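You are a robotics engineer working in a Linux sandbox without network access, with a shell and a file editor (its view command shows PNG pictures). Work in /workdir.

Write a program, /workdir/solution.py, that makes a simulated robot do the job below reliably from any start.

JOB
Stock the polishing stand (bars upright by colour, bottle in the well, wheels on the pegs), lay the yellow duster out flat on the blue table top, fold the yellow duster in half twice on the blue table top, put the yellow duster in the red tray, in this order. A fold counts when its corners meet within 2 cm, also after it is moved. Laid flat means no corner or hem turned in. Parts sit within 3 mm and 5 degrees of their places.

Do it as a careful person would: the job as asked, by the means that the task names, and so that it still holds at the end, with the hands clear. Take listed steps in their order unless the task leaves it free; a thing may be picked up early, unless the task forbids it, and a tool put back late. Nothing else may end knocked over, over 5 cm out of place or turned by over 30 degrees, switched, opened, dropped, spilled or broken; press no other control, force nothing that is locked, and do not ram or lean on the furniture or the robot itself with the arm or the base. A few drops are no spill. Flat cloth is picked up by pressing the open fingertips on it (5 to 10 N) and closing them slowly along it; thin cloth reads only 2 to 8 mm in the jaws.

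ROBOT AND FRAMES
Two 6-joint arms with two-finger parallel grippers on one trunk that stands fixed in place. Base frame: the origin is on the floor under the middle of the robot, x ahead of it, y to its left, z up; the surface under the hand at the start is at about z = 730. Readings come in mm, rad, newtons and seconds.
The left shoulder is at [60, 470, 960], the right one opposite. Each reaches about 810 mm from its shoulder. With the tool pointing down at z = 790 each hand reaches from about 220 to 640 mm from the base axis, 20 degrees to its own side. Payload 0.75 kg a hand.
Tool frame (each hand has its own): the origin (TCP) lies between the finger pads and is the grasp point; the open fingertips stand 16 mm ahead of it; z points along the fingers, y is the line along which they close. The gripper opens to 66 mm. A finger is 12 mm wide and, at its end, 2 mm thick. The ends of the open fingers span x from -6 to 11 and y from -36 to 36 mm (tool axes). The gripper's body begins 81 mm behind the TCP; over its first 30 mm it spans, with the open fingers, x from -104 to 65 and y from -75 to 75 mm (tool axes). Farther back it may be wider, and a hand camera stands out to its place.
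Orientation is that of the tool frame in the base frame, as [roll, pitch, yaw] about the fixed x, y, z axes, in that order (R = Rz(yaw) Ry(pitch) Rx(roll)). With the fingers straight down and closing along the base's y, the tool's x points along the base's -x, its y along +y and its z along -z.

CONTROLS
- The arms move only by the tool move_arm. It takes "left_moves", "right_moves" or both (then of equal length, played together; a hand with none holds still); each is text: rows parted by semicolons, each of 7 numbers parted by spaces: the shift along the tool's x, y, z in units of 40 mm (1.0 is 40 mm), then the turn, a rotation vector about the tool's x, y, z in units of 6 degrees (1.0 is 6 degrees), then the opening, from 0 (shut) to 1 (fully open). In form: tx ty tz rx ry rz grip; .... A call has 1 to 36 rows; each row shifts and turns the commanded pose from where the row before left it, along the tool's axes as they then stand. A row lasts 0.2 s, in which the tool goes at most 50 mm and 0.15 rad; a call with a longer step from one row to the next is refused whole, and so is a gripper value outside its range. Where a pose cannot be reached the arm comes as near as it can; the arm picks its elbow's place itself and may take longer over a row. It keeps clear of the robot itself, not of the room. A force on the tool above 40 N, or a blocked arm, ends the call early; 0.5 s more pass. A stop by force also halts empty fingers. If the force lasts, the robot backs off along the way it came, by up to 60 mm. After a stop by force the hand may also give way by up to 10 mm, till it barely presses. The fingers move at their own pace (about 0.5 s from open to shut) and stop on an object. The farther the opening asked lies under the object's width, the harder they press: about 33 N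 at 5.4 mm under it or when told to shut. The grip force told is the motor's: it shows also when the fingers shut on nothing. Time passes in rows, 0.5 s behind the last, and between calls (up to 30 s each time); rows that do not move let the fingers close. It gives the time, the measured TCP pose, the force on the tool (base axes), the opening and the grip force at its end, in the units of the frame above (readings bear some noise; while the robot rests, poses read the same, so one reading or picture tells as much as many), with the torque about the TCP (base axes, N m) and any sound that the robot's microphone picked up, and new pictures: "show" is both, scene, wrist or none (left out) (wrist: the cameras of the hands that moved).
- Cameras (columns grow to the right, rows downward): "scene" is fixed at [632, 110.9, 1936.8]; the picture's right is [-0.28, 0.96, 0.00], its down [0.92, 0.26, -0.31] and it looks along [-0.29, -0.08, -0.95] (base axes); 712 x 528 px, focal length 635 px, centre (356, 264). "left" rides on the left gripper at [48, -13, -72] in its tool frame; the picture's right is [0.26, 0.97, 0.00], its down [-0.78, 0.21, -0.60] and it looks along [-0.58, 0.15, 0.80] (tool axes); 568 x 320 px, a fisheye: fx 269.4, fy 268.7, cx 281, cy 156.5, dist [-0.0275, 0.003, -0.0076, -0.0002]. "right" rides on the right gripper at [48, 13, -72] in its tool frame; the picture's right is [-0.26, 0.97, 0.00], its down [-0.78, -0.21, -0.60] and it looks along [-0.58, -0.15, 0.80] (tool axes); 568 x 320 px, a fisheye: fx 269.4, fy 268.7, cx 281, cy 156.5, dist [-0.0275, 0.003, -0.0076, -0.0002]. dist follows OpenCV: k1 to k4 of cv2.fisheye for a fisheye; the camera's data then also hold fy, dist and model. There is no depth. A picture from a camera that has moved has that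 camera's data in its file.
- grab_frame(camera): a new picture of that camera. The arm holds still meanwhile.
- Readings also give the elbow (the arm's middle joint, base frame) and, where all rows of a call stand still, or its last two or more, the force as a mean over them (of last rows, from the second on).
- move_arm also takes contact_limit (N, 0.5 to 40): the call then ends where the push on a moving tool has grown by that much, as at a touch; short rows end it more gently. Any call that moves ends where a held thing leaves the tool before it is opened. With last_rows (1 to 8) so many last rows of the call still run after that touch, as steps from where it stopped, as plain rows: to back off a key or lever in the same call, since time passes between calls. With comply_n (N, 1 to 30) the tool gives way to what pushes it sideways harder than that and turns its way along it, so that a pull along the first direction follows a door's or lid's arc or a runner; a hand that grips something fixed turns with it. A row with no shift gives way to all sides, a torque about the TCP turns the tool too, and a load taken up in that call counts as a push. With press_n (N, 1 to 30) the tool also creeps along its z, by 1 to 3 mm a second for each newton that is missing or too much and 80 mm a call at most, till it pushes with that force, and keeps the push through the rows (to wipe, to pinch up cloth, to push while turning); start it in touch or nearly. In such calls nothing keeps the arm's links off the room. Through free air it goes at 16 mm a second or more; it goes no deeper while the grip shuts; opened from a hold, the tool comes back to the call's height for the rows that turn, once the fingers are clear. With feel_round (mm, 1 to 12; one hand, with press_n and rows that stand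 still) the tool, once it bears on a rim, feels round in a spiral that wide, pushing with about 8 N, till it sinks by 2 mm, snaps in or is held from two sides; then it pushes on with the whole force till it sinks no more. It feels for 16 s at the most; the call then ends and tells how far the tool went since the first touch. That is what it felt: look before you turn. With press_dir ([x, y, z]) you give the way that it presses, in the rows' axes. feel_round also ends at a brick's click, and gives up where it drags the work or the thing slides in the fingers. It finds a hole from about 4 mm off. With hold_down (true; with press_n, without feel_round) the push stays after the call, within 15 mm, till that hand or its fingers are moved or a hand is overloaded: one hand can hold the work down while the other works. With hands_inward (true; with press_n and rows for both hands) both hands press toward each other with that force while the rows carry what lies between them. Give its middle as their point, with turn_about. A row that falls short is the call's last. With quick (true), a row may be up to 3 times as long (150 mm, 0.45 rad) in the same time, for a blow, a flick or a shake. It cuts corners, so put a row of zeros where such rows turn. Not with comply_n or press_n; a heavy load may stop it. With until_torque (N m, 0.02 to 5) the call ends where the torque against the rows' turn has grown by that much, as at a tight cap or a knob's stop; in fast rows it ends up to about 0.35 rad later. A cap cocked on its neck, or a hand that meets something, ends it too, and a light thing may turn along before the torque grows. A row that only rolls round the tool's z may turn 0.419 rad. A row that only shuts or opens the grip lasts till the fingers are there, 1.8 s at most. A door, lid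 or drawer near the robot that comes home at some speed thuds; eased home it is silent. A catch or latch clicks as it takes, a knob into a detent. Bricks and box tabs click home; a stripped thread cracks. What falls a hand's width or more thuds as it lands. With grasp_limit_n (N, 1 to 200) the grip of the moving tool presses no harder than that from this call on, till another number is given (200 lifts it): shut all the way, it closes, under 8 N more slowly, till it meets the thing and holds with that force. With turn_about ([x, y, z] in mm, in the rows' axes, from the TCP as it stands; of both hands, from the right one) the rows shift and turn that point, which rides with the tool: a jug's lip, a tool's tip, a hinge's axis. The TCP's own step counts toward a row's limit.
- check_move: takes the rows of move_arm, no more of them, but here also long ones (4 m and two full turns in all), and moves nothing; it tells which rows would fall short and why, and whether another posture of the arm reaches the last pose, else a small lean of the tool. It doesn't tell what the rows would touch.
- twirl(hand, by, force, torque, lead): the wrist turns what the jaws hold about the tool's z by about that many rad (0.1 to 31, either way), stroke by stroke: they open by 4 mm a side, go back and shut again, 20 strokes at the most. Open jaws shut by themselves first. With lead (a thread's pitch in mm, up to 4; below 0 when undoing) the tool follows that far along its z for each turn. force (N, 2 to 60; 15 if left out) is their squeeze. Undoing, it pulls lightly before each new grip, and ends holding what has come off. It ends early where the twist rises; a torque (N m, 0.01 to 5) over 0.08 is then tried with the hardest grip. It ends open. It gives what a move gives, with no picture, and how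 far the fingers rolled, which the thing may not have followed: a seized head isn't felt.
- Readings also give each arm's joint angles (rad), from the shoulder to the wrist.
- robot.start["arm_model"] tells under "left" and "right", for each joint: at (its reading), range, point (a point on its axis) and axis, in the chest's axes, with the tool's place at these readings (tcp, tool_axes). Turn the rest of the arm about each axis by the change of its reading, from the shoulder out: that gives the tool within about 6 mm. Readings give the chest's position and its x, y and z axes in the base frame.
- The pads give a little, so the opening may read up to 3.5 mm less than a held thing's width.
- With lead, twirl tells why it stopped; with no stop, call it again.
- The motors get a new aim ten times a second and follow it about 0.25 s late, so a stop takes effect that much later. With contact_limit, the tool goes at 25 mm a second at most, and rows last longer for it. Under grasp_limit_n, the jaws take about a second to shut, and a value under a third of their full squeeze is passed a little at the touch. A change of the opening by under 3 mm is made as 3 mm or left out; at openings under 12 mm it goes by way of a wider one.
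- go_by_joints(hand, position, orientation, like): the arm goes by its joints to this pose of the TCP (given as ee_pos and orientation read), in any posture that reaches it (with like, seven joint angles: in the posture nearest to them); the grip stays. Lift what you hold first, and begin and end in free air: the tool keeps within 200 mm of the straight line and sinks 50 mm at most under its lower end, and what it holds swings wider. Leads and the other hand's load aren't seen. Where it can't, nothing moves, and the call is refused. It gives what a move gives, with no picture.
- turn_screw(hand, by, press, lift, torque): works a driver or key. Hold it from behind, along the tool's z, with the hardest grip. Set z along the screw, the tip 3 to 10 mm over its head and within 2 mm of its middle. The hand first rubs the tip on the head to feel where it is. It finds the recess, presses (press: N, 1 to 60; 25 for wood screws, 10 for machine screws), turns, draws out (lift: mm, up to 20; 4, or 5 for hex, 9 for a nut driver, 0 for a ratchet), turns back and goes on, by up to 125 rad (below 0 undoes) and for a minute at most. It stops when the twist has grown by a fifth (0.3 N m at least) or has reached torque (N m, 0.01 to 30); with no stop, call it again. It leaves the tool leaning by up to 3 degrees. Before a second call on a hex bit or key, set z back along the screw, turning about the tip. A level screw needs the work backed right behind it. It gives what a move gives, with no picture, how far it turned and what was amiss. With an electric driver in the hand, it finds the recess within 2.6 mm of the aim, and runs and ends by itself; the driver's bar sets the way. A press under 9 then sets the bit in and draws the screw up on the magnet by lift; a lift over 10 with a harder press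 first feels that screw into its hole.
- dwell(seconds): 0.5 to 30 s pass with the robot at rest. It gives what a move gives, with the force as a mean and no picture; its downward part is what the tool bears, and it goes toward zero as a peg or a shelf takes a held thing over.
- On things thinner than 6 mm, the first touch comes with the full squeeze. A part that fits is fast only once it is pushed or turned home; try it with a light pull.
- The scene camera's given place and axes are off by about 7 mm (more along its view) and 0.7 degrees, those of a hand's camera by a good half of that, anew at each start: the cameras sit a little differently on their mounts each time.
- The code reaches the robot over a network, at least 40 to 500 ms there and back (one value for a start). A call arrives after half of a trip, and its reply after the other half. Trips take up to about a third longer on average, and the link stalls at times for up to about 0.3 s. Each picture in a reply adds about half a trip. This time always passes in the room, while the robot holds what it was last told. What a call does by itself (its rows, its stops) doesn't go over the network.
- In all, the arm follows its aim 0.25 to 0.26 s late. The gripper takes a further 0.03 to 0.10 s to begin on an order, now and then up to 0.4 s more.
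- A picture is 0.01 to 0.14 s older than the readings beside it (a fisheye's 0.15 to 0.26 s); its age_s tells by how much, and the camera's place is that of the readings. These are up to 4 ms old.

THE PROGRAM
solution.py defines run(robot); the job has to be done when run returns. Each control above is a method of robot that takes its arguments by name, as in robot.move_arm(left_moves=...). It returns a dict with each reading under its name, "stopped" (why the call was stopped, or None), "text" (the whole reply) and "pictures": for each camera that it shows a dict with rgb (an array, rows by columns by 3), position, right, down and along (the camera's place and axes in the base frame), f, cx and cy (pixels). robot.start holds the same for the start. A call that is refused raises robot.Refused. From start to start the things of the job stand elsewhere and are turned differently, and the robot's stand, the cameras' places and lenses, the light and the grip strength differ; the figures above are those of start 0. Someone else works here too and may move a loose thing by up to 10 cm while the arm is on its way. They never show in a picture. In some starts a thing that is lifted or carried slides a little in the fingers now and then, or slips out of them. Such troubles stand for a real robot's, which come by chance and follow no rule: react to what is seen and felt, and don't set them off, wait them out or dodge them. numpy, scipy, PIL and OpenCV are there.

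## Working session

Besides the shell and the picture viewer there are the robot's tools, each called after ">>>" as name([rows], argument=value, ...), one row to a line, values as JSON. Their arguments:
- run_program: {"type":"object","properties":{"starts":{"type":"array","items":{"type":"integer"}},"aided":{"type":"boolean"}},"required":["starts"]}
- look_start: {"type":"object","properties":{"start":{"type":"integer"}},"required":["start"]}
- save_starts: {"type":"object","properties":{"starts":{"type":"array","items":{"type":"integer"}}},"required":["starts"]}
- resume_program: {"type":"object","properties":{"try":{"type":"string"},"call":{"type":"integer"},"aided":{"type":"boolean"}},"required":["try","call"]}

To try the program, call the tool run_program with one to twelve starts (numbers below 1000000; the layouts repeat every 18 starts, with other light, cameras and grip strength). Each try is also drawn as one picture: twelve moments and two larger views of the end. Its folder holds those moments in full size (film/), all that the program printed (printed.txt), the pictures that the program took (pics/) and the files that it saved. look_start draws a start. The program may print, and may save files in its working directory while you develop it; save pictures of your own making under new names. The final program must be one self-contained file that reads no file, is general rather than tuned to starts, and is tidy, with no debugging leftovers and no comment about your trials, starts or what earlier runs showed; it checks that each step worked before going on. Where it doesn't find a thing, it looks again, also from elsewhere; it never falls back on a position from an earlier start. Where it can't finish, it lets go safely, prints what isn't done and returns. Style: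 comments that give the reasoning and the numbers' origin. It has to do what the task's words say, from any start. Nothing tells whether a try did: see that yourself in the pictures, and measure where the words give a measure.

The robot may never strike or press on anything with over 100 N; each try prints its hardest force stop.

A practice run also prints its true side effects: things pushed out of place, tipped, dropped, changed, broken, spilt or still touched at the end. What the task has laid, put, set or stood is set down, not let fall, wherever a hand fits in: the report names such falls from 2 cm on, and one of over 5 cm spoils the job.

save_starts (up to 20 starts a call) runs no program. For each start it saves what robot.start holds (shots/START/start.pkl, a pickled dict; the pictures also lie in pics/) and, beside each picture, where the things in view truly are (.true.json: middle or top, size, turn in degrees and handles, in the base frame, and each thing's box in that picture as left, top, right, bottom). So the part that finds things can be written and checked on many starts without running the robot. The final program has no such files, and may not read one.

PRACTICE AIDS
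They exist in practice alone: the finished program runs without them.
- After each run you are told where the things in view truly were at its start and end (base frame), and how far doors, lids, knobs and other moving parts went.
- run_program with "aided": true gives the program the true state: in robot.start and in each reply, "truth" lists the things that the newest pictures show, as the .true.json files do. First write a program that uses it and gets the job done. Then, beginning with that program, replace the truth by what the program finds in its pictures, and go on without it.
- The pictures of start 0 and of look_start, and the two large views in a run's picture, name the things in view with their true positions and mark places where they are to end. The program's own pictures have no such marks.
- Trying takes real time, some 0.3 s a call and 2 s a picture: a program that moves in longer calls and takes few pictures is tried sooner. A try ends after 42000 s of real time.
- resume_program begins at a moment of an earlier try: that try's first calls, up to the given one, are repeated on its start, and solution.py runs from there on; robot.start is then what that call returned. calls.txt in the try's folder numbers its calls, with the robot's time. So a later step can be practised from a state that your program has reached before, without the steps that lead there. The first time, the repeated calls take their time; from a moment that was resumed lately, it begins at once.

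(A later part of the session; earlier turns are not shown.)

```bash
cd /workdir && grep -n "def trail" -A32 src_old5/70_duster.py | head -60; grep -n "HEM_DEPTH, HEM_END\|^TRAIL\|^HANG" src_old5/70_duster.py; cat dev/t42.py; cat dev/t31.py; cat dev/sv.py; cat dev/lg.py; ls runs | tail -15; grep -h "SPREAD? CLOTH" runs/045*/out.txt runs/0[5-8]*/out.txt | awk '{print $NF}' | sort | uniq -c
```

```text
124:    def trail(self, cloth, deeper):
125-        """Hang the duster from one point, which untangles it, and drag it away from the robot.
126-
127-        What hangs lowest is always one of its own corners, and that comes to trail on the table.
128-        """
129-        goal = np.array([PLATFORM_X + 130, self.bed[1] - 145])      # for that corner
130-        course = max(42 * DEG, np.arccos(min(1.0, (self.farthest - 55 - goal[0]) / TRAIL)))
131-        way = rot_z(course)[:2, 0]
132-        spots = [(corner.inside(TIP_DEPTH + deeper), -corner.inward) for corner in sorted(cloth.corners(), key=lambda corner: -corner.chance)]
133-        for arm, (spot, out) in itertools.product(self.arms, spots + [(cloth.middle, way)]):
134-            # The wrist can turn the tip to the front only if the tip lies to the left of the hand's heading.
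135-            options = [option for option in self.pinch_options(arm, spot, left_of(out), (-45, -30, -15, 0, 15, 30, 45), SPAN)
136-                       if np.sin(angle_of(out) - heading_of(option[1])) > 0]
137-            if options:
138-                break
139-        pose = min(options, key=lambda option: option[0], default=(0, None))[1]
140-        self.pinch(arm, pose)
141-        if arm is self.right:       # only fetch it
142-            spot = self.bed - (60, 60)
143-            return self.carry(arm, [tips(arm) + 380 * UP, at(spot, 380)])
144-        start, heading = goal - 60 * way, heading_of(pose) + course - angle_of(out)
145-        self.carry(arm, [tips(arm) + 200 * UP, at((start + self.bed) / 2, 400), at(start, 400)], heading)
146-        cloth_truth(self, "hung!")
147-        self.carry(arm, [at(start + step * way, height) for step, height in
148-                         ((60, 340), (190, 275), (300, 190), (385, 90), (TRAIL + 60, 30), (TRAIL + 60, 10))], heading)
149-        self.let_go(arm)
150-
151-    def iron(self, cloth):
152-        """Open the corners that are turned onto the duster: one fingertip pins it, the other strokes outward."""
153-        corners = cloth.quad()
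154-        for corner, short in zip(corners, cloth.shortfalls()):
155-            out = unit(corner - corners.mean(0))
156-            spot = corner - (2 * short + 17) * out          # the corner's tip lies twice as far in as its fold
8:HEM_SPAN, HEM_DEPTH, HEM_END = 32.0, 12.0, 15.0
9:HANG = SIDE - 24                        # of the duster below two such pinches
11:TRAIL = SIDE * 2 ** 0.5 - TIP_DEPTH - 10    # the most that hangs below such a pinch
"""T moves: pinch place vs truth -> result"""
from off import *
import re,lib,os
for r in sys.argv[1:]:
  out=[]
  for d in sorted(glob.glob('/workdir/runs/%s_*'%r)):
    log=open(d+'/out.txt').read()
    ms=list(re.finditer(r'\[(\d+) \S+ \S+\] DOING (\S+)',log))
    for m,m2 in zip(ms,ms[1:]):
        seg=log[m.end():m2.start()]
        if m.group(2)[-1]!='T' or 'LOST' in seg: continue
        p=re.search(r'pressed (\w+) \[([^\]]*)\]',seg); w=re.search(r'pinched \w+ \[.*\] (\S+)',seg)
        v,v2=(load(d+'/v%03d.pkl'%int(x.group(1))) for x in (m,m2))
        t,t2=([np.array(t['own_corners']) for t in x.truth if t['name']=='yellow duster'][0] for x in (v,v2))
        tip=np.array(p.group(2).split(),float); c=lib.cloth_in(v2); seen=v2.lift(v2.project(t2),2)[:,:2]
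        hs=[h for h in c.hems() if norm(seen-h.start).min()<10]
        ks=[k.chance for k in c.corners() if norm(seen-k.point).min()<10]
        out.append((round(norm((t-tip)[:,:2]).min()),float(w.group(1)),p.group(1)[0],round(max(ks,default=0),1),round(max([h.length for h in hs if h.chance>.4],default=0)),round(c.area/292**2,2)))
  print(r,' '.join('%d/w%.1f%s>c%.1f,h%d,a%.2f |'%o for o in sorted(out)))
"""dry-run next_move with the history that the run had: t31.py run:n,n[:done]"""
from dry import *
import time,dry,os,re
dry.VERB=bool(os.environ.get('V'))
for a in sys.argv[1:]:
    d,ns,*rest=a.split(':'); log=open('/workdir/runs/%s/out.txt'%d).read()
    for f in sorted(glob.glob('/workdir/runs/%s/ck*.pkl'%d)):
        n=f[-7:-4]
        if ns!='all' and n not in ns.split(','): continue
        if not os.path.exists('/workdir/runs/%s/v%s.pkl'%(d,n)): continue
        m=re.search(r'\[%d \S+ \S+\] DOING (\S+)'%int(n),log)
        done=rest[0] if rest else m.group(1)[:-1] if m else 'T'
        w=restore(f); c=cloth_in(load('/workdir/runs/%s/v%s.pkl'%(d,n))); t=time.time()
        if done.rstrip('!I').endswith('W') and 'true_hem' not in w.__dict__: w.true_hem=Y
        l,m=w.next_move(c,done); print('==',d[4:],n,done,'->',l,'%.1fs'%(time.time()-t),'%.2f'%(c.area/SIDE**2),' '.join('%d%s/%d/d%.1f/c%.1f'%(h.length,'W'*h.whole,angle_of(h.inward)/DEG,h.doubt,h.chance) for h in c.hems()[:4]),flush=True)
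        lib.note=lambda *a: note(*[x for x in a if not isinstance(x,np.ndarray) or abs(x).max()>60]) if dry.VERB or 'TIGHT' in a[0] else None
        if os.environ.get('GO'):
            try: m(); w.release()
            except Lost: print('   LOST')
"""python3 dev/sv.py cols res run:num,num|all|tag=a,b ... : top-view crops (scene), true corners marked; tags come from out.txt"""
import sys,re,os; sys.path.insert(0,'/workdir/dev')
from off import *
def topview(v,res=1.2,h=2,marks=True):
    tx,ty=v.d['given']['table'][:2]
    xs=np.arange(190,620,res); ys=np.arange(ty-210,ty+250,res)+float(os.environ.get("DY",0))
    P=np.stack([*np.meshgrid(xs,ys,indexing='ij'),np.full((len(xs),len(ys)),730.+h)],-1)
    px=v.project(P).astype(np.float32)
    im=cv2.remap(v.rgb.astype(np.uint8),px[...,0],px[...,1],cv2.INTER_CUBIC)
    if marks:
        for t in v.truth or []:
            if t['name']=='yellow duster':
                for k,c in enumerate(t['own_corners']):
                    q=v.lift(v.project(np.array(c)),h); u=(int((q[1]-ys[0])/res),int((q[0]-xs[0])/res))
                    cv2.circle(im,u,2,(255,0,255),-1); cv2.putText(im,'%d:%d'%(k,c[2]-730),(u[0]+4,u[1]-3),0,.35,(255,0,255),1)
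    return im
if __name__=='__main__':
    ims=[];labels=[]
    for a in sys.argv[3:]:
        run,nums=a.split(':')
        for d in sorted(glob.glob('/workdir/runs/%s'%run) or glob.glob('/workdir/runs/%s*'%run)):
            if nums.startswith('tag='):
                ns=[int(l[1:].split()[0]) for l in open(d+'/out.txt') if re.search(r'\] (%s)\S* CLOTH'%nums[4:].replace(',','|'),l)]
                have=[int(f[-7:-4]) for f in glob.glob(d+'/v*.pkl')]
                fs=[d+'/v%03d.pkl'%max(h for h in have if h<=n) for n in ns]
            else: fs=sorted(glob.glob(d+'/v*.pkl')) if nums=='all' else [d+'/v%03d.pkl'%int(n) for n in nums.split(',')]
            for f in fs:
                v=load(f); labels.append(d.split('start')[-1]+' '+f[-7:-4]); res=float(sys.argv[2])
                ims.append(topview(v,res) if v.name=='scene' else cv2.resize(img(v),None,fx=460/res/568,fy=460/res/568,interpolation=cv2.INTER_AREA))
    show(ims,int(sys.argv[1]),1,labels)
"""python3 dev/lg.py run [pattern] : compact cloth log"""
import sys,glob,re
for d in sorted(glob.glob('/workdir/runs/%s*'%sys.argv[1])):
    L=open(d+'/out.txt').read().split('\n'); k=[i for i,l in enumerate(L) if 'STOCKED' in l]
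    print('==',d.split('/')[-1])
    for l in L[(k[0] if k else 0):]:
        if len(sys.argv)>2 and not re.search(sys.argv[2],l): continue
        l=re.sub(r'^\[(\d+) \S+ \S+\]',r'\1',l); l=re.sub(r'(\d)\.0(?=[,\]])',r'\1',l).replace(', ',',').replace('CLOTH ','')
        l=re.sub(r'(\d\d\.)\d+',lambda m:m.group(1)[:-1],l); l=re.sub(r' +',' ',l)
        print(l[:int(sys.argv[3]) if len(sys.argv)>3 else 150])
074_start0
075_start0
076_start0
077_start0
078_start0
079_start0
080_start0
081_start0
082_start0
083_start0
084_start0
085_start0
086_start0
087_start0
088_start0
      1 0.21
      2 0.24
      1 0.26
      3 0.27
      3 0.28
      2 0.29
      3 0.30
      3 0.31
      4 0.32
      3 0.33
      1 0.34
      5 0.35
      1 0.36
      2 0.37
      1 0.38
      4 0.39
      5 0.40
      3 0.41
      1 0.42
      1 0.43
      2 0.44
      1 0.45
      1 0.47
      4 0.50
      2 0.51
      1 0.53
      2 0.55
      1 0.58
      2 0.61
      1 0.63
      1 0.65
      1 0.71
      2 0.75
      1 0.76
      4 0.77
      1 0.78
      1 0.80
      1 0.87
      1 0.95
      2 0.96
      3 0.97
```

```bash
cd /workdir && cat > /tmp/ed1.py <<'EOF'
import re
p='/workdir/src/70_duster.py'; s=open(p).read()
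s=s.replace('''TIP_DEPTH, TIP_SPAN = 70.0, 50.0        # a tip that may be anything is pinched this far in
TRAIL = SIDE * 2 ** 0.5 - TIP_DEPTH     # what hangs below such a pinch
ANY_TURN = range(-90, 90, 18)
''','''TRAIL = SIDE * 2 ** 0.5 - 28            # and below one such pinch
''')
a=s.index('    def trail(self, cloth, variant):'); b=s.index('    def trail_course(self):')
s=s[:a]+'''    def trail(self, cloth, deeper):
        """Hang the duster from one of its tips, which untangles it, and lay it out from there."""
        # It folds most easily along its threads, and those run with the hems.
        places = [(-corner.inward, [(corner.point + (HEM_END + deeper) * leg + (HEM_DEPTH + deeper) * unit(other - other @ leg * leg), leg)
                                    if corner.angle > 70 * DEG else (corner.inside(28 + deeper), leg)
                                    for leg, other in itertools.permutations(corner.legs)])
                  for corner in sorted(cloth.corners(), key=lambda corner: -corner.chance)]
        for arm, (out, spots) in itertools.product(self.arms, places + [(X, [(cloth.middle, X), (cloth.middle, Y)])]):
            options = [option for spot, way in spots for option in self.pinch_options(arm, spot, way, (-10, 0, 10), SPAN + deeper)]
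            if options:
                break
        # The tip is to go in front, and the wrist has to be able to turn it there.
        turn = self.trail_course() - angle_of(out)
        pose = min(options, key=lambda option: option[0] + abs(wrap(heading_of(option[1]) + turn + 45 * DEG)), default=(0, None))[1]
        self.pinch(arm, pose, SPAN + deeper)
        if arm is self.left:
            self.lay_trail(-45 * DEG + np.clip(wrap(heading_of(pose) + turn + 45 * DEG), -0.8, 0.8))
        else:                           # only fetch it
            self.carry(arm, [tips(arm) + 380 * UP, at(self.bed - (60, 60), 380)])

'''+s[b:]
a=s.index('    def iron(self, cloth, corners):'); b=s.index('    def put_down(self, arm):')
s=s[:a]+'''    def pinning(self, point, level, way, width, step):
        """The pose with one fingertip at a point and the other `width` away along `way`, lower by `step`.
        Without that step the hand has the axes `level`."""
        R = rot(np.arctan(step / max(width, 25)) * np.cross(UP, np.r_[way, 0])) @ level
        return Pose(point - R @ PINCH + R[:, 1] * np.sign(R[:2, 1] @ way) * width / 2, R)

    def unroll(self, spot, way, lead, thickness, turns=(0, -15, 15)):
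        """Set the shut jaws down `lead` mm before a spot and slide them there. Then one fingertip pins the duster,
        and the other, a layer higher, strokes on along `way`."""
        options = [(*option, arm) for arm in self.arms
                   for option in self.pinch_options(arm, spot + 33 * way, left_of(way), turns, FULL_OPEN)]
        for _, level, arm in sorted(options, key=lambda option: option[0]):
            along = unit(level.R[:2, 1]) * np.sign(level.R[:2, 1] @ way)
            pin = spot + 25 * (way - along)
            first, last = (self.pinning(at(point, thickness), level.R, along, 0, -LAYER) for point in (pin - lead * along, pin))
            if min(arm.room(first), arm.room(hovering(first, 75))) > 0.02:
                self.park(self.other(arm))
                self.fly(arm, hovering(first, 75), opening=0)
                self.go(arm, first.raised(4), last.raised(4), speed=10)
                self.press(arm, 4, 4 + thickness)
                pin, widths = tips(arm), np.linspace(13, FULL_OPEN, 11)
                self.stroke(arm, [self.pinning(pin, level.R, along, width, -LAYER) for width in widths], widths, 4)
                note("unroll", arm.name, pin - (0, 0, 730), tips(arm) - pin)
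                self.go(arm, hovering(arm.pose, FLIGHT), speed=15)
                return
        note("unroll out of reach")

    def iron(self, cloth, corners):
        """Open corners that are turned onto the duster."""
        middle = cloth.quad().mean(0)
        for corner in corners:
            out, short = unit(corner - middle), norm(cloth.nearest(corner) - corner)
            note("IRON", corner, short)
            spy_corner(self, corner - short * out)
            # The corner's tip lies twice as far in as its fold.
            self.unroll(corner - (2 * short + 15) * out, out, 0, LAYER, range(-45, 46, 15))

'''+s[b:]
a=s.index('    def next_move(self, cloth, done):'); b=s.index('    def spread(self, rounds=40):')
s=s[:a]+'''    def next_move(self, cloth, done):
        """A letter for the move that the duster needs next, and that move. `done` has the letters so far:
        Trail, Walk along a part of a hem, Lay by a whole hem, Forward, Over, Iron, Rotate, and ! where one failed."""
        failures = done[-6:].count("!")
        lays = "".join(letter for letter in done.split("T")[-1] if letter in "WLFO")
        share, deeper = cloth.area / SIDE ** 2, 3.0 * (failures % 3)
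        # A duster that lies double passes for a smaller one, and a lay by its corners only clamps the layers.
        doubled = done.endswith("L") and share < 0.72
        if not done or doubled or len(lays) + failures >= (4 if share < 0.6 else 12):
            return "T", lambda: self.trail(cloth, 14.0 if doubled else 2 * deeper)
        sheet = share > 0.85 and cloth.square()
        if (sheet or lays.endswith(("O", "F"))) and not done.endswith("I"):
            corners = [corner for corner, short in zip(cloth.quad(), cloth.shortfalls())
                       if BLUNT <= short < 45 and (sheet or corner[0] < cloth.middle[0])]
            if corners:
                return "I", lambda: self.iron(cloth, corners)
        # A corner that ironing hasn't opened is turned under. If a fling doesn't free it, it has to come on top.
        over = sheet and lays.endswith("LL")
        # The trailing hem of a lay by two corners is a true one, however it looks.
        least = 0.0 if lays.endswith(("O", "F")) else 0.3 if share > 0.8 else 0.55
        hems = cloth.sides() if sheet else [hem for hem in cloth.hems() if hem.chance > least]
        if lays and not sheet:
            hems = [hem for hem in hems if hem.inward @ self.true_hem > 0.5] or [hem for hem in hems if hem.chance > 0.55]
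        for whole in (True, False):
            chosen = sorted((hem for hem in hems if hem.whole == whole), key=lambda hem: max(hem.doubt, 2.5)
                            - min(hem.length, SIDE - 10) / 12 - 2 * hem.inward @ self.true_hem - 4 * hem.chance)
            for hem in chosen:
                for away, exact in itertools.product((False, True), (True, False) if whole else (False,)):
                    grip = self.hem_grip(cloth, hem, exact, deeper, away) if whole or not away else None
                    if grip and (away or over):
                        return "F" if away else "O", lambda: self.lay_forward(hem, grip, away)
                    if grip:
                        return "L" if whole else "W", lambda: self.lay_back(hem, grip)
                    move = self.facing(cloth, hem) if whole and not exact and hem.inward[0] > 0.8 and not done.endswith("R") else None
                    if move:
                        return "R", lambda: self.slide(cloth, *move)
        for hem in chosen if "R" not in done[-2:] else ():
            move = self.facing(cloth, hem)
            if move:
                return "R", lambda: self.slide(cloth, *move)
        return "T", lambda: self.trail(cloth, 2 * deeper)

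'''+s[b:]
s=s.replace('''                if cloth.flat():
''','''                # A corner that has been ironed open stands up a little, and so looks shorter.
                if cloth.flat(BLUNT + 4 * done.endswith("I")):
''')
s=s.replace("LONG_GRIP = 185.0","LAYER = 2.5                             # the duster's thickness\nLONG_GRIP = 185.0")
open(p,'w').write(s)

p='/workdir/src/55_cloth.py'; s=open(p).read()
s=s.replace("BLUNT = 12.0 ","BLUNT = 10.0 ")
s=s.replace('''    def __init__(self, start, end, side, corners):
        self.start, self.end, self.whole = start, end, len(corners) == 2
        self.chance, self.doubt = max(corner.chance for corner in corners), max(corner.doubt for corner in corners)
''','''    def __init__(self, start, end, side, whole, chance=1.0, doubt=0.0):
        self.start, self.end, self.whole, self.chance, self.doubt = start, end, whole, chance, doubt
''')
s=s.replace('''                    if not partners:
                        found.append(Hem(corner.point, corner.point + run[k], side, [corner]))
                    elif side > 0:
                        found.append(Hem(corner.point, partners[0].point, side, [corner, partners[0]]))
''','''                    if not partners or partners[0].chance < corner.chance:
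                        found.append(Hem(corner.point, corner.point + run[k], side, False, corner.chance, corner.doubt))
                    if partners and side > 0:
                        other = partners[0]
                        found.append(Hem(corner.point, other.point, side, True, (corner.chance + other.chance) / 2,
                                         max(corner.doubt, other.doubt)))
''')
s=s.replace('''        return self.area > 0.92 * SIDE ** 2 and np.abs(sides_of(self.rectangle()) - SIDE).max() < 14
''','''        return np.abs(sides_of(self.rectangle()) - SIDE).max() < 22
''')
s=s.replace('''    def flat(self):
        return self.area > 0.965 * SIDE ** 2 and self.square() and self.shortfalls().max() < BLUNT
''','''    def sides(self):
        """The hems of that square, less what is turned in at their ends."""
        corners, trims = self.quad(), [1.4 * short * (short > BLUNT) for short in self.shortfalls().clip(0, 35)]
        ways = unit(corners - np.roll(corners, 1, 0))
        return [Hem(corners[k - 1] + trims[k - 1] * ways[k], corners[k] - trims[k] * ways[k], 1, True) for k in range(4)]

    def flat(self, blunt):
        return (self.area > 0.96 * SIDE ** 2 and np.abs(sides_of(self.rectangle()) - SIDE).max() < 14
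                and self.shortfalls().max() < blunt)
''')
open(p,'w').write(s)
p='/workdir/src/30_world.py'; s=open(p).read()
s=s.replace("cloth_truth = checkpoint = note","cloth_truth = checkpoint = spy_corner = note")
open(p,'w').write(s)
EOF
python3 /tmp/ed1.py; cat dev/t41.py; cat dev/dry.py; cat dev/off.py
```

```text
"""all corners/hems in SPREAD pictures vs truth"""
import os
from off import *
import re,lib
rows=[]
for d in sorted(sum((glob.glob('/workdir/runs/%s_*'%r) for r in sys.argv[1:]),[])):
    log=open(d+'/out.txt').read(); last=''
    for m in re.finditer(r'\[(\d+) \S+ \S+\] (DOING|LOST) (\S+)',log):
        n=int(m.group(1)); f=d+'/v%03d.pkl'%n
        if m.group(2)=='LOST' or not os.path.exists(f): continue
        v=load(f); c=lib.cloth_in(v); t=[np.array(t['own_corners']) for t in v.truth if t['name']=='yellow duster']
        if not t or not c: continue
        t=t[0]; seen=v.lift(v.project(t),2)[:,:2]; before=m.group(3)[:-1]
        ks=c.corners()
        for k in ks:
            rows.append(('k',d[14:],n,before[-1:],norm(seen-k.point).min()<10,k.chance,k.doubt,k.angle/DEG,norm(k.point-c.middle),norm(k.point-c.middle)-max(norm(q.point-c.middle) for q in ks),c.area/292**2))
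        for h in c.hems():
            a,b=norm(seen-h.start).min()<10,norm(seen-h.end).min()<12
            rows.append(('h',d[14:],n,before[-1:],a and (b or not h.whole),h.chance,h.doubt,h.length,h.whole,angle_of(h.inward)/DEG,c.area/292**2))
pickle.dump(rows,open('/tmp/rows.pkl','wb'))
"""dry run helpers: restore a checkpoint with a fake robot that follows paths exactly"""
from off import *
import types
def restore(path):
    w=Folder.__new__(Folder); w.left=Arm.__new__(Arm); w.right=Arm.__new__(Arm); w.arms=(w.left,w.right); w.sightings=[]
    class U(pickle.Unpickler):
        def persistent_load(s,i): return Pose(i[1],i[2]) if i[0]=='Pose' else getattr(w,i[1]) if i[0]=='Arm' else Part(i[1],Pose(i[2],i[3])) if i[0]=='Part' else None
    d=U(open(path,'rb')).load(); w.__dict__.update(d['w'])
    for k,v in d['arms'].items(): getattr(w,k).__dict__.update(v)
    w.truth=d['truth']; w.log=[]
    def play(paths,openings=None,pressing=False,**o):
        for arm,path in paths.items():
            qs=np.array([arm.q]+[arm.solve(p) for p in path]); jump=np.abs(np.diff(qs,axis=0)).max()
            if jump>0.5: print('   JUMP',arm.name,jump.round(2))
            arm.read_q=arm.solve(path[-1])-arm.offset
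            if openings and arm in openings: arm.width=arm.opening=max(2.5,np.atleast_1d(openings[arm])[-1])
        w.log.append(paths)
    def still(openings,rows=1,**o):
        for arm,v in openings.items(): arm.width=arm.opening=max(2.5,np.atleast_1d(v)[-1])
    w.play=play; w.hold_still=still; w.press=lambda arm,f,way: play({arm:[arm.pose.raised(-9)]})
    return w
def note(*a):
    if a[0] not in ('pressed','pinched') or (a[0]=='pressed' and VERB): print('  ',*[('%.2f'%x if isinstance(x,float) else x) for x in a])
VERB=False
lib.note=note
import traceback; lib.traceback=traceback
from lib import *
import lib,pickle,glob,sys
sys.path.insert(0,'/workdir')
from mont import mont
np.set_printoptions(suppress=True,precision=1,linewidth=220)
def load(f):
    d=pickle.load(open(f,'rb'));L=d['lens']
    pic=dict(rgb=d['rgb'],f=L['focal'][0],fy=L['focal'][1],cx=L['centre'][0],cy=L['centre'][1],dist=L['dist'])
    v=View(pic,Pose(d['p'],d['R']));v.clear=np.unpackbits(d['clear'])[:v.clear.size].reshape(v.clear.shape)>0;v.reference=d['ref'];v.d=d;v.name=d['name'];v.truth=d['truth']
    v.hands={k:Pose(p,R) for k,(p,R,w) in d['hands'].items()}
    return v
def img(v,s=1): return cv2.resize(v.rgb.astype(np.uint8),None,fx=s,fy=s,interpolation=cv2.INTER_CUBIC)
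def dots(im,px,s=1,c=(255,0,255),r=1):
    for u in np.atleast_2d(px):
        if abs(u).max()<5000: cv2.circle(im,tuple(((u+.5)*s-.5).round().astype(int).tolist()),r,c,-1)
    return im
def show(ims,cols=2,s=1,labels=None,out='/workdir/v/a.png'): mont(ims,cols,s,out,labels)
```

```bash
cd /workdir && python3 build.py && cd dev && cat > t43.py <<'EOF'
"""whole hems: min/max chance vs truth"""
import os
from off import *
import re,lib
rows=[]
for d in sorted(sum((glob.glob('/workdir/runs/%s_*'%r) for r in sys.argv[1:]),[])):
    log=open(d+'/out.txt').read()
    for m in re.finditer(r'\[(\d+) \S+ \S+\] (DOING) (\S+)',log):
        n=int(m.group(1)); f=d+'/v%03d.pkl'%n
        if not os.path.exists(f): continue
        v=load(f); c=lib.cloth_in(v); t=[np.array(t['own_corners']) for t in v.truth if t['name']=='yellow duster']
        if not t or not c: continue
        t=t[0]; seen=v.lift(v.project(t),2)[:,:2]; before=m.group(3)[:-1]; ks=c.corners()
        for h in c.hems():
            if not h.whole or c.area>0.85*292**2: continue
            ch=sorted(min(ks,key=lambda k:norm(k.point-p)).chance for p in (h.start,h.end))
            a,b=norm(seen-h.start).min()<14,norm(seen-h.end).min()<14
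            rows.append((round(ch[0],2),round(ch[1],2),int(a)+int(b),before[-1:],round(c.area/292**2,2),round(h.length),round(h.doubt,1)))
for r in sorted(rows): print('%.2f/%.2f n%d %s a%.2f l%d d%.1f'%r,end=' | ')
EOF
python3 t43.py 039 045
```

```text
0.01/0.87 n2 ! a0.77 l288 d3.1 | 0.02/0.12 n0 W a0.53 l301 d4.0 | 0.04/0.78 n1 T a0.40 l298 d4.1 | 0.07/0.89 n2 W a0.64 l277 d3.6 | 0.09/0.49 n0 L a0.63 l292 d2.7 | 0.09/0.80 n0 W a0.57 l279 d3.6 | 0.09/0.88 n0 W a0.62 l298 d3.1 | 0.10/0.20 n1 T a0.63 l292 d4.4 | 0.15/0.34 n0 L a0.50 l297 d2.6 | 0.17/0.69 n1 W a0.82 l264 d3.4 | 0.17/0.71 n0 W a0.82 l266 d3.4 | 0.19/0.22 n0 L a0.50 l296 d2.4 | 0.20/0.27 n0 L a0.55 l299 d3.1 | 0.20/0.44 n0 R a0.56 l294 d2.8 | 0.20/0.54 n0 ! a0.56 l298 d2.8 | 0.22/0.36 n0 ! a0.50 l298 d2.6 | 0.24/0.46 n0 W a0.75 l286 d2.8 | 0.24/0.90 n2 R a0.54 l263 d2.7 | 0.25/0.62 n1 T a0.50 l306 d4.1 | 0.25/0.69 n2 R a0.68 l285 d1.4 | 0.26/0.92 n2 L a0.50 l284 d2.1 | 0.27/0.29 n0 L a0.44 l302 d4.4 | 0.27/0.49 n0 ! a0.51 l303 d3.5 | 0.27/0.53 n0 ! a0.51 l302 d3.6 | 0.27/0.63 n0 ! a0.52 l305 d3.6 | 0.28/0.48 n0 L a0.60 l294 d2.2 | 0.28/0.86 n0 L a0.62 l302 d2.0 | 0.32/0.90 n2 W a0.85 l291 d2.3 | 0.34/0.40 n0 R a0.53 l311 d3.7 | 0.35/0.45 n2 R a0.59 l278 d1.5 | 0.36/0.57 n2 W a0.58 l280 d1.9 | 0.37/0.45 n0 W a0.66 l291 d1.8 | 0.37/0.53 n0 L a0.66 l300 d2.4 | 0.38/0.74 n2 R a0.67 l279 d1.5 | 0.40/0.55 n0 L a0.65 l292 d2.0 | 0.41/0.55 n0 L a0.78 l291 d1.5 | 0.42/0.85 n0 L a0.69 l300 d2.3 | 0.43/0.71 n0 W a0.82 l270 d1.4 | 0.46/0.67 n1 W a0.51 l262 d2.8 | 0.49/0.65 n0 O a0.58 l298 d0.7 | 0.49/0.89 n1 O a0.58 l290 d2.6 | 0.50/0.91 n2 R a0.78 l292 d1.7 | 0.54/0.55 n0 L a0.79 l287 d2.3 | 0.54/0.56 n0 L a0.79 l296 d1.3 | 0.54/0.85 n0 L a0.66 l297 d2.2 | 0.55/0.82 n2 W a0.81 l274 d3.3 | 0.55/0.82 n2 W a0.81 l292 d3.3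 | 0.56/0.73 n0 R a0.68 l296 d1.4 | 0.59/0.61 n1 W a0.58 l281 d1.8 | 0.59/0.62 n1 W a0.75 l280 d2.5 | 0.59/0.81 n0 L a0.80 l288 d1.5 | 0.61/0.62 n0 L a0.80 l290 d1.4 | 0.63/0.82 n1 W a0.81 l275 d2.4 | 0.64/0.82 n0 L a0.67 l297 d0.9 | 0.64/0.83 n0 O a0.55 l300 d0.7 | 0.65/0.88 n2 W a0.77 l290 d0.8 | 0.66/0.92 n2 W a0.55 l272 d1.7 | 0.68/0.77 n1 L a0.82 l265 d1.8 | 0.72/0.77 n0 L a0.82 l296 d1.2 | 0.76/0.89 n2 L a0.67 l292 d1.3 | 0.76/0.90 n2 L a0.62 l292 d1.3 | 0.77/0.89 n2 L a0.69 l293 d1.3 | 0.78/0.87 n2 L a0.66 l294 d1.3 | 0.78/0.89 n2 L a0.65 l293 d1.3 | 0.78/0.89 n2 L a0.66 l293 d1.4 | 0.87/0.91 n2 W a0.66 l297 d1.5 | 
```

```bash
cd /workdir && cat > /tmp/ed2.py <<'EOF'
p='/workdir/src/55_cloth.py'; s=open(p).read()
s=s.replace('''                        other = partners[0]
                        found.append(Hem(corner.point, other.point, side, True, (corner.chance + other.chance) / 2,
                                         max(corner.doubt, other.doubt)))
''','''                        # A fold across the duster has two square corners as well, so a whole hem is less sure.
                        other = partners[0]
                        chance = np.sort([corner.chance, other.chance]) @ (0.3, 0.7) - 0.15
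                        found.append(Hem(corner.point, other.point, side, True, chance, max(corner.doubt, other.doubt)))
''')
s=s.replace("return sorted(found, key=lambda hem: -hem.length * hem.chance ** 0.5)","return found")
s=s.replace('"""The straight stretches of the outline that begin at a corner, the most promising first."""','"""The straight stretches of the outline that begin at a corner."""')
open(p,'w').write(s)
p='/workdir/src/70_duster.py'; s=open(p).read()
s=s.replace('''        doubled = done.endswith("L") and share < 0.72
        if not done or doubled or len(lays) + failures >= (4 if share < 0.6 else 12):
            return "T", lambda: self.trail(cloth, 14.0 if doubled else 2 * deeper)
''','''        doubled = lays.endswith("LL") and share < 0.8
        if not done or doubled or len(lays) + failures >= (4 if share < 0.6 else 7 if share < 0.85 else 14):
            return "T", lambda: self.trail(cloth, 2 * deeper)
''')
s=s.replace('''        # The trailing hem of a lay by two corners is a true one, however it looks.
        least = 0.0 if lays.endswith(("O", "F")) else 0.3 if share > 0.8 else 0.55
        hems = cloth.sides() if sheet else [hem for hem in cloth.hems() if hem.chance > least]
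        if lays and not sheet:
            hems = [hem for hem in hems if hem.inward @ self.true_hem > 0.5] or [hem for hem in hems if hem.chance > 0.55]
''','''        # Where the last lay should have left a true hem, it may look less like one.
        trust = {"O": 0.6, "F": 0.6, "W": 0.2}.get(lays[-1:], 0.0)
        hems = cloth.sides() if sheet else [hem for hem in cloth.hems() if hem.chance + trust * (hem.inward @ self.true_hem > 0.5) > 0.58]
''')
open(p,'w').write(s)

p='/workdir/src/80_fold.py'; s=open(p).read()
a=s.index('    def pinning(self'); b=s.index('    def straddle(self')
s=s[:a]+s[b:]
a=s.index('    def unroll(self'); b=s.index('    def into_tray(self')
s=s[:a]+'''    def smooth(self, cloth, way, places, thickness):
        """Flatten the end that the hands have let go of. The places are (to its left, before it, lead) each."""
        middle, ahead, size = cloth.frame()
        way = max((ahead, -ahead, left_of(ahead), -left_of(ahead)), key=lambda side: side @ way)
        end, way = cloth.end(way, size[int(abs(way @ ahead) > 0.5)], middle, 60)
        for aside, back, lead in places:
            self.unroll(end + aside * left_of(way) - back * way, way, lead, thickness)

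'''+s[b:]
s=s.replace("IRON_STEP = 2.5\n","").replace("TRAY_END, TRAY_DRAG = 0.0, 52.0, 4.0, 42.0, False","TRAY_END = 0.0, 52.0, 4.0, 48.0")
a=s.index('        if TRAY_DRAG:'); b=s.index('        cloth_truth(self, "laid")\n        self.let_go(arm)')
s=s[:a]+'''        # Hung up, the layers would shift on each other. So the packet is drawn over the rim.
        self.carry(arm, [at(start + 5 * out, 50), at(end - 130 * way, 70), at(end - 50 * way, 60), at(end - 10 * way, 35), at(end, 18)], heading, 12)
'''+s[b:]
open(p,'w').write(s)
EOF
python3 /tmp/ed2.py
cat > dev/main_f1.py <<'EOF'
def spy_corner(w, spot):
    for arm in sorted(w.arms, key=lambda arm: norm(arm.shoulder[:2] - spot)):
        for lean in (0, 20, 35):
            pose = w.viewpoint(arm, at(spot, 0), bearing(arm, spot), lean * DEG, 80)
            if pose:
                w.park(w.other(arm)); w.fly(arm, pose, opening=66); v = w.look(arm); note('PEEK', spot); return v
def rel(w, tag):
    w.release(); cloth = w.duster(); t = true(w, 'yellow duster')[0]; c = np.array(t['own_corners']) - (0, 0, 730)
    note('=', tag, c.astype(int).tolist(), 'top', t['top_z'] - 730, {'%d%d' % (i, j): round(norm(c[i] - c[j])) for i in range(4) for j in range(i) if norm(c[i] - c[j]) < 120}, np.round(cloth.frame()[2]))
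    checkpoint(w); return cloth
def folds(w, cloth):
    w.fold_across(cloth); cloth = rel(w, 'f1')
    w.smooth(cloth, -X, [(118, 62, 0), (-118, 62, 0)], 5.0); cloth = rel(w, 's1')
    m, ahead, size = cloth.frame()
    for side in (1, -1): spy_corner(w, m - (size[0] / 2 - 15) * ahead + side * (size[1] / 2 - 15) * left_of(ahead))
    w.park()
    w.fold_along(cloth); cloth = rel(w, 'f2')
    w.smooth(cloth, -Y, [(25, 85, 15), (-45, 75, 15)], 10.0); cloth = rel(w, 's2')
    w.smooth(cloth, -Y, [(-62, 58, 0)], 10.0); cloth = rel(w, 's3')
    m, ahead, size = cloth.frame(); spy_corner(w, m - (size[0] / 2 - 15) * ahead - (size[1] / 2 - 15) * left_of(ahead)); w.park()
    w.into_tray(cloth); cloth = rel(w, 'tray')
    m, ahead, size = cloth.frame(); spy_corner(w, m - (size[0] / 2 - 15) * ahead - (size[1] / 2 - 15) * left_of(ahead)); w.park()
def run(robot):
    path = resumed(robot)
    w = restore(Folder, robot, path) if path else Folder(Spy(robot))
    try:
        if not path:
            w.calibrate(); w.stock(); note('STOCKED'); checkpoint(w)
        note('bed', w.bed)
        cloth = w.spread(18); note('FLAT')
        folds(w, cloth)
    except Exception:
        note(traceback.format_exc())
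EOF
./b.sh main_f1; cd dev; GO=1 timeout 560 python3 t31.py 045_start0:all 045_start12:all 045_start2:all 2>&1 | cut -c1-150
```

```text
== start0 180  -> T 0.0s 0.29 125/147/d2.1/c0.7 88/36/d2.1/c0.7 137/-53/d2.0/c0.5 85/135/d2.5/c0.1
== start0 192 T -> T 0.0s 0.23 141/-58/d3.4/c0.2 96/90/d4.4/c0.1
== start0 204 TT -> W 0.2s 0.34 168/12/d1.4/c0.7 127/-75/d1.4/c0.7 164/10/d4.0/c0.1
== start0 223 TTW -> L 1.3s 0.77 249/-176/d0.8/c0.8 239/82/d0.8/c0.8 184/7/d0.8/c0.6 290/-85/d0.6/c0.9
== start0 240 TTWL! -> W 0.9s 0.77 180/10/d3.1/c0.0 253/-172/d0.6/c0.7 236/85/d0.6/c0.7 283/-83/d0.7/c0.9
   CARRY TIGHT right 5.29 0.05
== start0 260 T -> L 0.2s 1.00 292W/2/d1.1/c0.4 282W/92/d1.1/c0.6 291/0/d1.1/c0.6 297W/-177/d0.9/c0.7
== start0 280 T -> F 1.4s 0.51 144/93/d1.0/c0.7 287/-1/d1.0/c0.7 134/-80/d1.2/c0.9 298/-179/d1.2/c0.9
== start0 297 T -> R 1.2s 0.36 135/127/d1.1/c0.6 87/31/d1.1/c0.6 105/-79/d0.5/c0.9 145/-177/d0.5/c0.9
== start0 315 T -> T 1.1s 0.37 146/121/d0.9/c0.9 149/127/d3.6/c0.7 126/-131/d1.2/c0.8 90/136/d1.2/c0.8
== start12 177  -> T 0.0s 0.27 155/27/d1.8/c0.5 112/-160/d4.1/c0.0
== start12 189 T -> T 0.5s 0.26 116/-20/d3.8/c0.4 250/121/d1.2/c0.7
== start12 208 TW -> W 0.6s 0.35 243/97/d3.4/c0.2 247/92/d0.8/c0.8 133/-89/d3.7/c0.6 124/170/d3.7/c0.6
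== start12 229 TWW! -> W 0.4s 0.39 247/143/d3.0/c0.0 109/77/d0.8/c0.6 207/-20/d0.8/c0.6 246/148/d2.2/c0.2
== start12 248 TWW!W -> L 1.3s 0.89 279W/90/d2.2/c0.5 207/2/d2.2/c0.2 292/-174/d0.8/c0.9 293W/-176/d1.3/c0.7
== start12 268 TWW!WL -> I 0.0s 0.98 287W/87/d3.6/c0.5 268/-6/d2.0/c0.3 281/-89/d0.7/c0.9 289/173/d0.7/c0.9
== start12 276 TWW!WLI -> L 0.2s 0.99 287W/87/d3.6/c0.5 285/-1/d0.6/c0.8 282W/-4/d2.0/c0.5 290/-90/d0.7/c0.9
== start12 295 TWW!WLIL -> I 0.0s 0.99 280W/0/d3.0/c0.1 289/-85/d0.6/c0.9 286W/-87/d3.0/c0.6 291/177/d0.6/c0.9
== start12 314 TWW!WLILO -> T 0.0s 0.58 297/-179/d0.6/c0.6 297W/179/d0.7/c0.5 158/85/d0.6/c0.6 289/2/d0.9/c0.9
== start12 326 TWW!WLILOT -> T 0.0s 0.28 118/-79/d2.9/c0.4 89/170/d2.9/c0.4 152/152/d2.9/c0.2 97/67/d2.9/c0.2
== start12 338 TWW!WLILOTT -> R 0.4s 0.39 122/133/d0.8/c0.9 123/34/d0.8/c0.9 103/-174/d2.1/c0.5 118/40/d3.4/c0.1
== start12 346 TWW!WLILOTTR -> T 0.5s 0.40 126/-54/d2.8/c0.3 94/-148/d2.8/c0.3 114/39/d3.1/c0.1 206/-39/d3.1/c0.1
== start12 354 TWW!WLILOTTRR -> T 0.0s 0.40 96/-152/d4.4/c0.3 93/-160/d1.7/c0.4 119/122/d1.9/c0.5 119/29/d1.9/c0.5
== start2 181  -> T 0.0s 0.32 183/27/d3.1/c0.1 185/27/d4.3/c0.0 140/-40/d4.3/c0.0
== start2 193 T -> T 0.0s 0.37 104/-66/d2.2/c0.2
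== start2 205 TT -> T 0.0s 0.33 146/154/d3.5/c0.0
== start2 217 TTT -> T 0.0s 0.34 116/6/d2.8/c0.2 161/-66/d2.8/c0.2 106/158/d3.0/c0.0 106/93/d3.0/c0.0
== start2 225 TTTR -> T 0.0s 0.34 112/-142/d2.6/c0.1 113/151/d2.6/c0.1 117/67/d2.7/c0.1 161/-7/d2.7/c0.1
== start2 235 TTTRT! -> T 0.0s 0.34 120/-137/d2.5/c0.1 113/156/d2.5/c0.1 116/72/d2.8/c0.1 161/0/d2.8/c0.1
== start2 247 TTTRT!T -> T 0.1s 0.22 87/137/d2.0/c0.8
== start2 259 TTTRT!TT -> T 0.0s 0.36 157/161/d3.1/c0.0 134/79/d3.1/c0.0 136/-9/d1.9/c0.5
== start2 278 TTTRT!TTW -> W 1.0s 0.50 169/-152/d0.5/c0.9 234/102/d0.5/c0.9 130/8/d2.3/c0.1 227/-77/d2.3/c0.1
== start2 297 TTTRT!TTWW -> T 0.8s 0.50 177/-168/d0.6/c0.9 244/86/d0.6/c0.9 230/-83/d3.2/c0.2 184/-172/d3.2/c0.2
== start2 309 TTTRT!TTWWT -> T 0.0s 0.35 157/-63/d3.4/c0.4 100/-60/d4.4/c0.0
== start2 328 TTTRT!TTWWTW -> T 0.7s 0.49 217/104/d2.2/c0.2 97/9/d2.2/c0.2 98/-171/d0.5/c0.8 221/98/d0.5/c0.8
== start2 340 TTTRT!TTWWTWT -> W 0.6s 0.55 178/93/d0.7/c0.9 138/-10/d0.7/c0.9
```

```bash
cd /workdir && python3 dev/sv.py 4 1.6 045_start12:268,276,295,314 045_start0:223,240,280,297 && cd dev && cat > /tmp/q.py <<'EOF'
import sys; sys.path.insert(0,'/workdir/dev')
from dry import *
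w=restore('/workdir/runs/045_start12/ck314.pkl'); c=cloth_in(load('/workdir/runs/045_start12/v314.pkl'))
print(w.bed,w.farthest,c.quad(),c.shortfalls())
for h in c.hems(): print(h.start,h.end,h.whole,round(h.chance,2), bool(w.hem_grip(c,h,False)), w.facing(c,h))
EOF
python3 /tmp/q.py
```

```text
[412.   33.3] 594.4295350338109 [[ 291.8  181.2]
 [ 293.1 -111.2]
 [ 450.  -112.7]
 [ 455.2  184.8]] [ 1.7 11.3  1.2  2.3]
[ 455.2 -113.1] [451.7 184.1] False 0.65 False None
[ 455.2 -113.1] [455.6 184.8] True 0.45 False None
[ 455.2 -113.1] [ 297.1 -100.1] False 0.65 True None
[291.  183.9] [ 305.4 -105.8] False 0.89 True (np.float64(-0.04956784600760704), array([352.3,  40.4]))
[291.  183.9] [ 293.2 -105.6] True 0.62 True (np.float64(-0.0077553680499647375), array([358.4,  37.6]))
[291.  183.9] [456.5 176.3] False 0.89 True None
[455.6 184.8] [291.5 174.2] False 0.49 True None
[ 293.2 -105.6] [ 455.8 -106.4] False 0.49 False None
```

View /workdir/v/a.png

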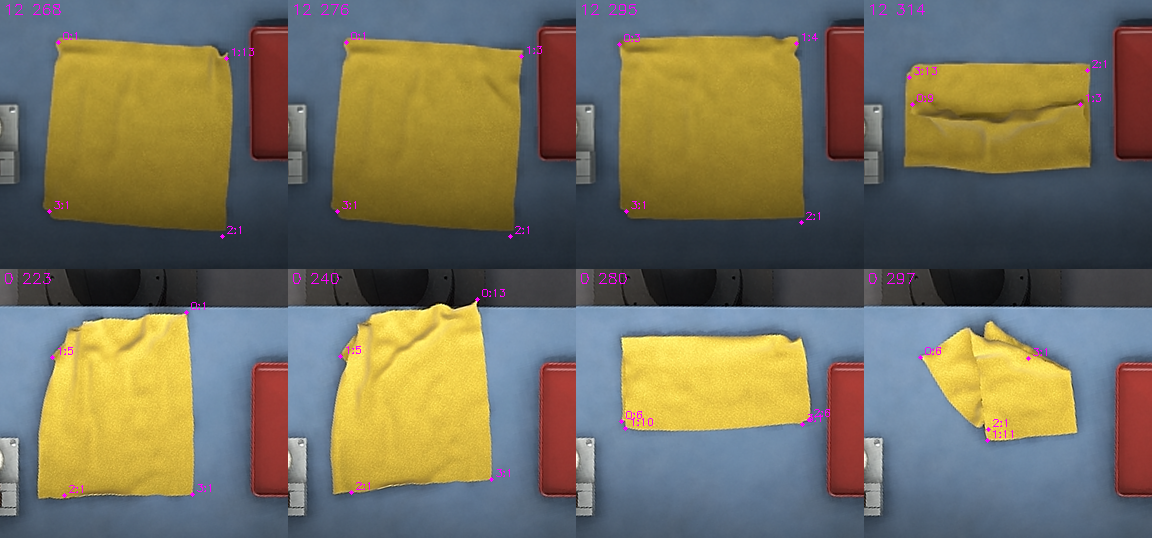

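```bash
cd /workdir && cat > /tmp/ed3.py <<'EOF'
p='/workdir/src/70_duster.py'; s=open(p).read()
s=s.replace('''        if not done or doubled or len(lays) + failures >= (4 if share < 0.6 else 7 if share < 0.85 else 14):
''','''        patience = 14 if share > 0.85 or lays.endswith(("O", "F")) else 7 if share > 0.6 else 4
        if not done or doubled or len(lays) + failures >= patience:
''')
s=s.replace('''                if cloth.flat(BLUNT''','''                if cloth.flat(BLUNT''')
open(p,'w').write(s)
EOF
python3 /tmp/ed3.py; ./b.sh main_f1; cd dev; GO=1 timeout 500 python3 t31.py 045_start12:314 045_start12:268:TWW\!WL 045_start12:295:TWLILI 045_start7:all 2>&1 | cut -c1-150; cat > /tmp/q.py <<'EOF'
import sys; sys.path.insert(0,'/workdir/dev')
from dry import *
import dry
for ck in ('079_start0/ck300','086_start0/ck301'):
    w=restore('/workdir/runs/%s.pkl'%ck); c=cloth_in(load('/workdir/runs/%s.pkl'%ck.replace('ck','v')))
    w.smooth(c,-X,[(118,62,0),(-118,62,0)],5.0)
EOF
python3 /tmp/q.py
```

```text
== start12 314 TWW!WLILO -> I 0.0s 0.58 297/-179/d0.6/c0.6 297W/179/d0.7/c0.5 158/85/d0.6/c0.6 289/2/d0.9/c0.9
== start12 268 TWW!WL -> I 0.0s 0.98 287W/87/d3.6/c0.5 268/-6/d2.0/c0.3 281/-89/d0.7/c0.9 289/173/d0.7/c0.9
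== start12 295 TWLILI -> O 0.1s 0.99 280W/0/d3.0/c0.1 289/-85/d0.6/c0.9 286W/-87/d3.0/c0.6 291/177/d0.6/c0.9
== start7 197  -> T 0.0s 0.30 117/140/d2.0/c0.7 89/26/d2.0/c0.7 136/-56/d1.3/c0.1 92/-169/d3.9/c0.0
== start7 209 T -> W 0.2s 0.47 218/35/d1.0/c0.7 197/-55/d1.0/c0.7 101/132/d0.8/c0.9 220/30/d0.8/c0.9
== start7 230 TW! -> W 0.6s 0.50 126/19/d3.4/c0.3 291/-57/d3.4/c0.3 223/108/d0.8/c0.9 131/13/d0.8/c0.9
== start7 249 TW!W -> L 0.1s 0.64 231/176/d0.6/c0.9 278/85/d0.6/c0.9 277W/87/d3.6/c0.5 125/4/d3.6/c0.1
   CARRY TIGHT right 6.83 0.05
== start7 268 TW!WL -> I 0.0s 0.98 279W/93/d2.5/c0.6 284/5/d1.6/c0.3 283W/5/d2.5/c0.1 258/-87/d1.6/c0.3
== start7 287 TW!WLL -> I 0.0s 0.97 276W/85/d3.8/c0.5 278/-2/d3.8/c0.2 279W/-1/d3.8/c0.1 258/-94/d1.7/c0.2
== start7 306 TW!WLLO -> I 0.0s 0.55 299W/179/d0.7/c0.6 161/85/d0.7/c0.6 133/-84/d0.6/c0.8 300/176/d0.6/c0.8
== start7 318 TW!WLLOT -> W 0.4s 0.43 225/162/d0.6/c0.7 158/65/d0.6/c0.7 166/173/d2.6/c0.6 158/70/d0.6/c0.7
== start7 337 TW!WLLOTW -> L 1.4s 0.62 299/76/d0.5/c0.9 298W/77/d3.1/c0.5 134/-5/d3.1/c0.1 110/-8/d3.4/c0.2
== start7 356 TW!WLLOTWL -> T 1.1s 0.63 160/-76/d1.0/c0.8 270/-173/d1.0/c0.8 293/0/d1.9/c0.5 292W/2/d2.7/c0.2
== start7 368 TW!WLLOTWLT -> T 1.0s 0.50 307/164/d4.1/c0.6 306W/164/d4.1/c0.4 281/-53/d2.5/c0.1
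== start7 380 TW!WLLOTWLTT -> T 0.0s 0.51 252/161/d3.2/c0.3 150/12/d2.3/c0.5 222/-58/d2.3/c0.5 248/166/d2.4/c0.3
== start7 399 TW!WLLOTWLTTW -> T 0.9s 0.72 248/-107/d0.5/c0.8 258/152/d0.5/c0.8 121/69/d4.3/c0.1 230/0/d4.3/c0.1
   unroll right [328.6 -30.3  -0. ] [-32.9   1.8   1.2]
   unroll left [341.2 205.3   0. ] [-32.9   1.8   1.2]
   unroll right [334.8 -28.4   0. ] [-32.9   1.6   1.2]
   unroll left [346.3 207.3   0. ] [-32.9   1.6   1.2]
```

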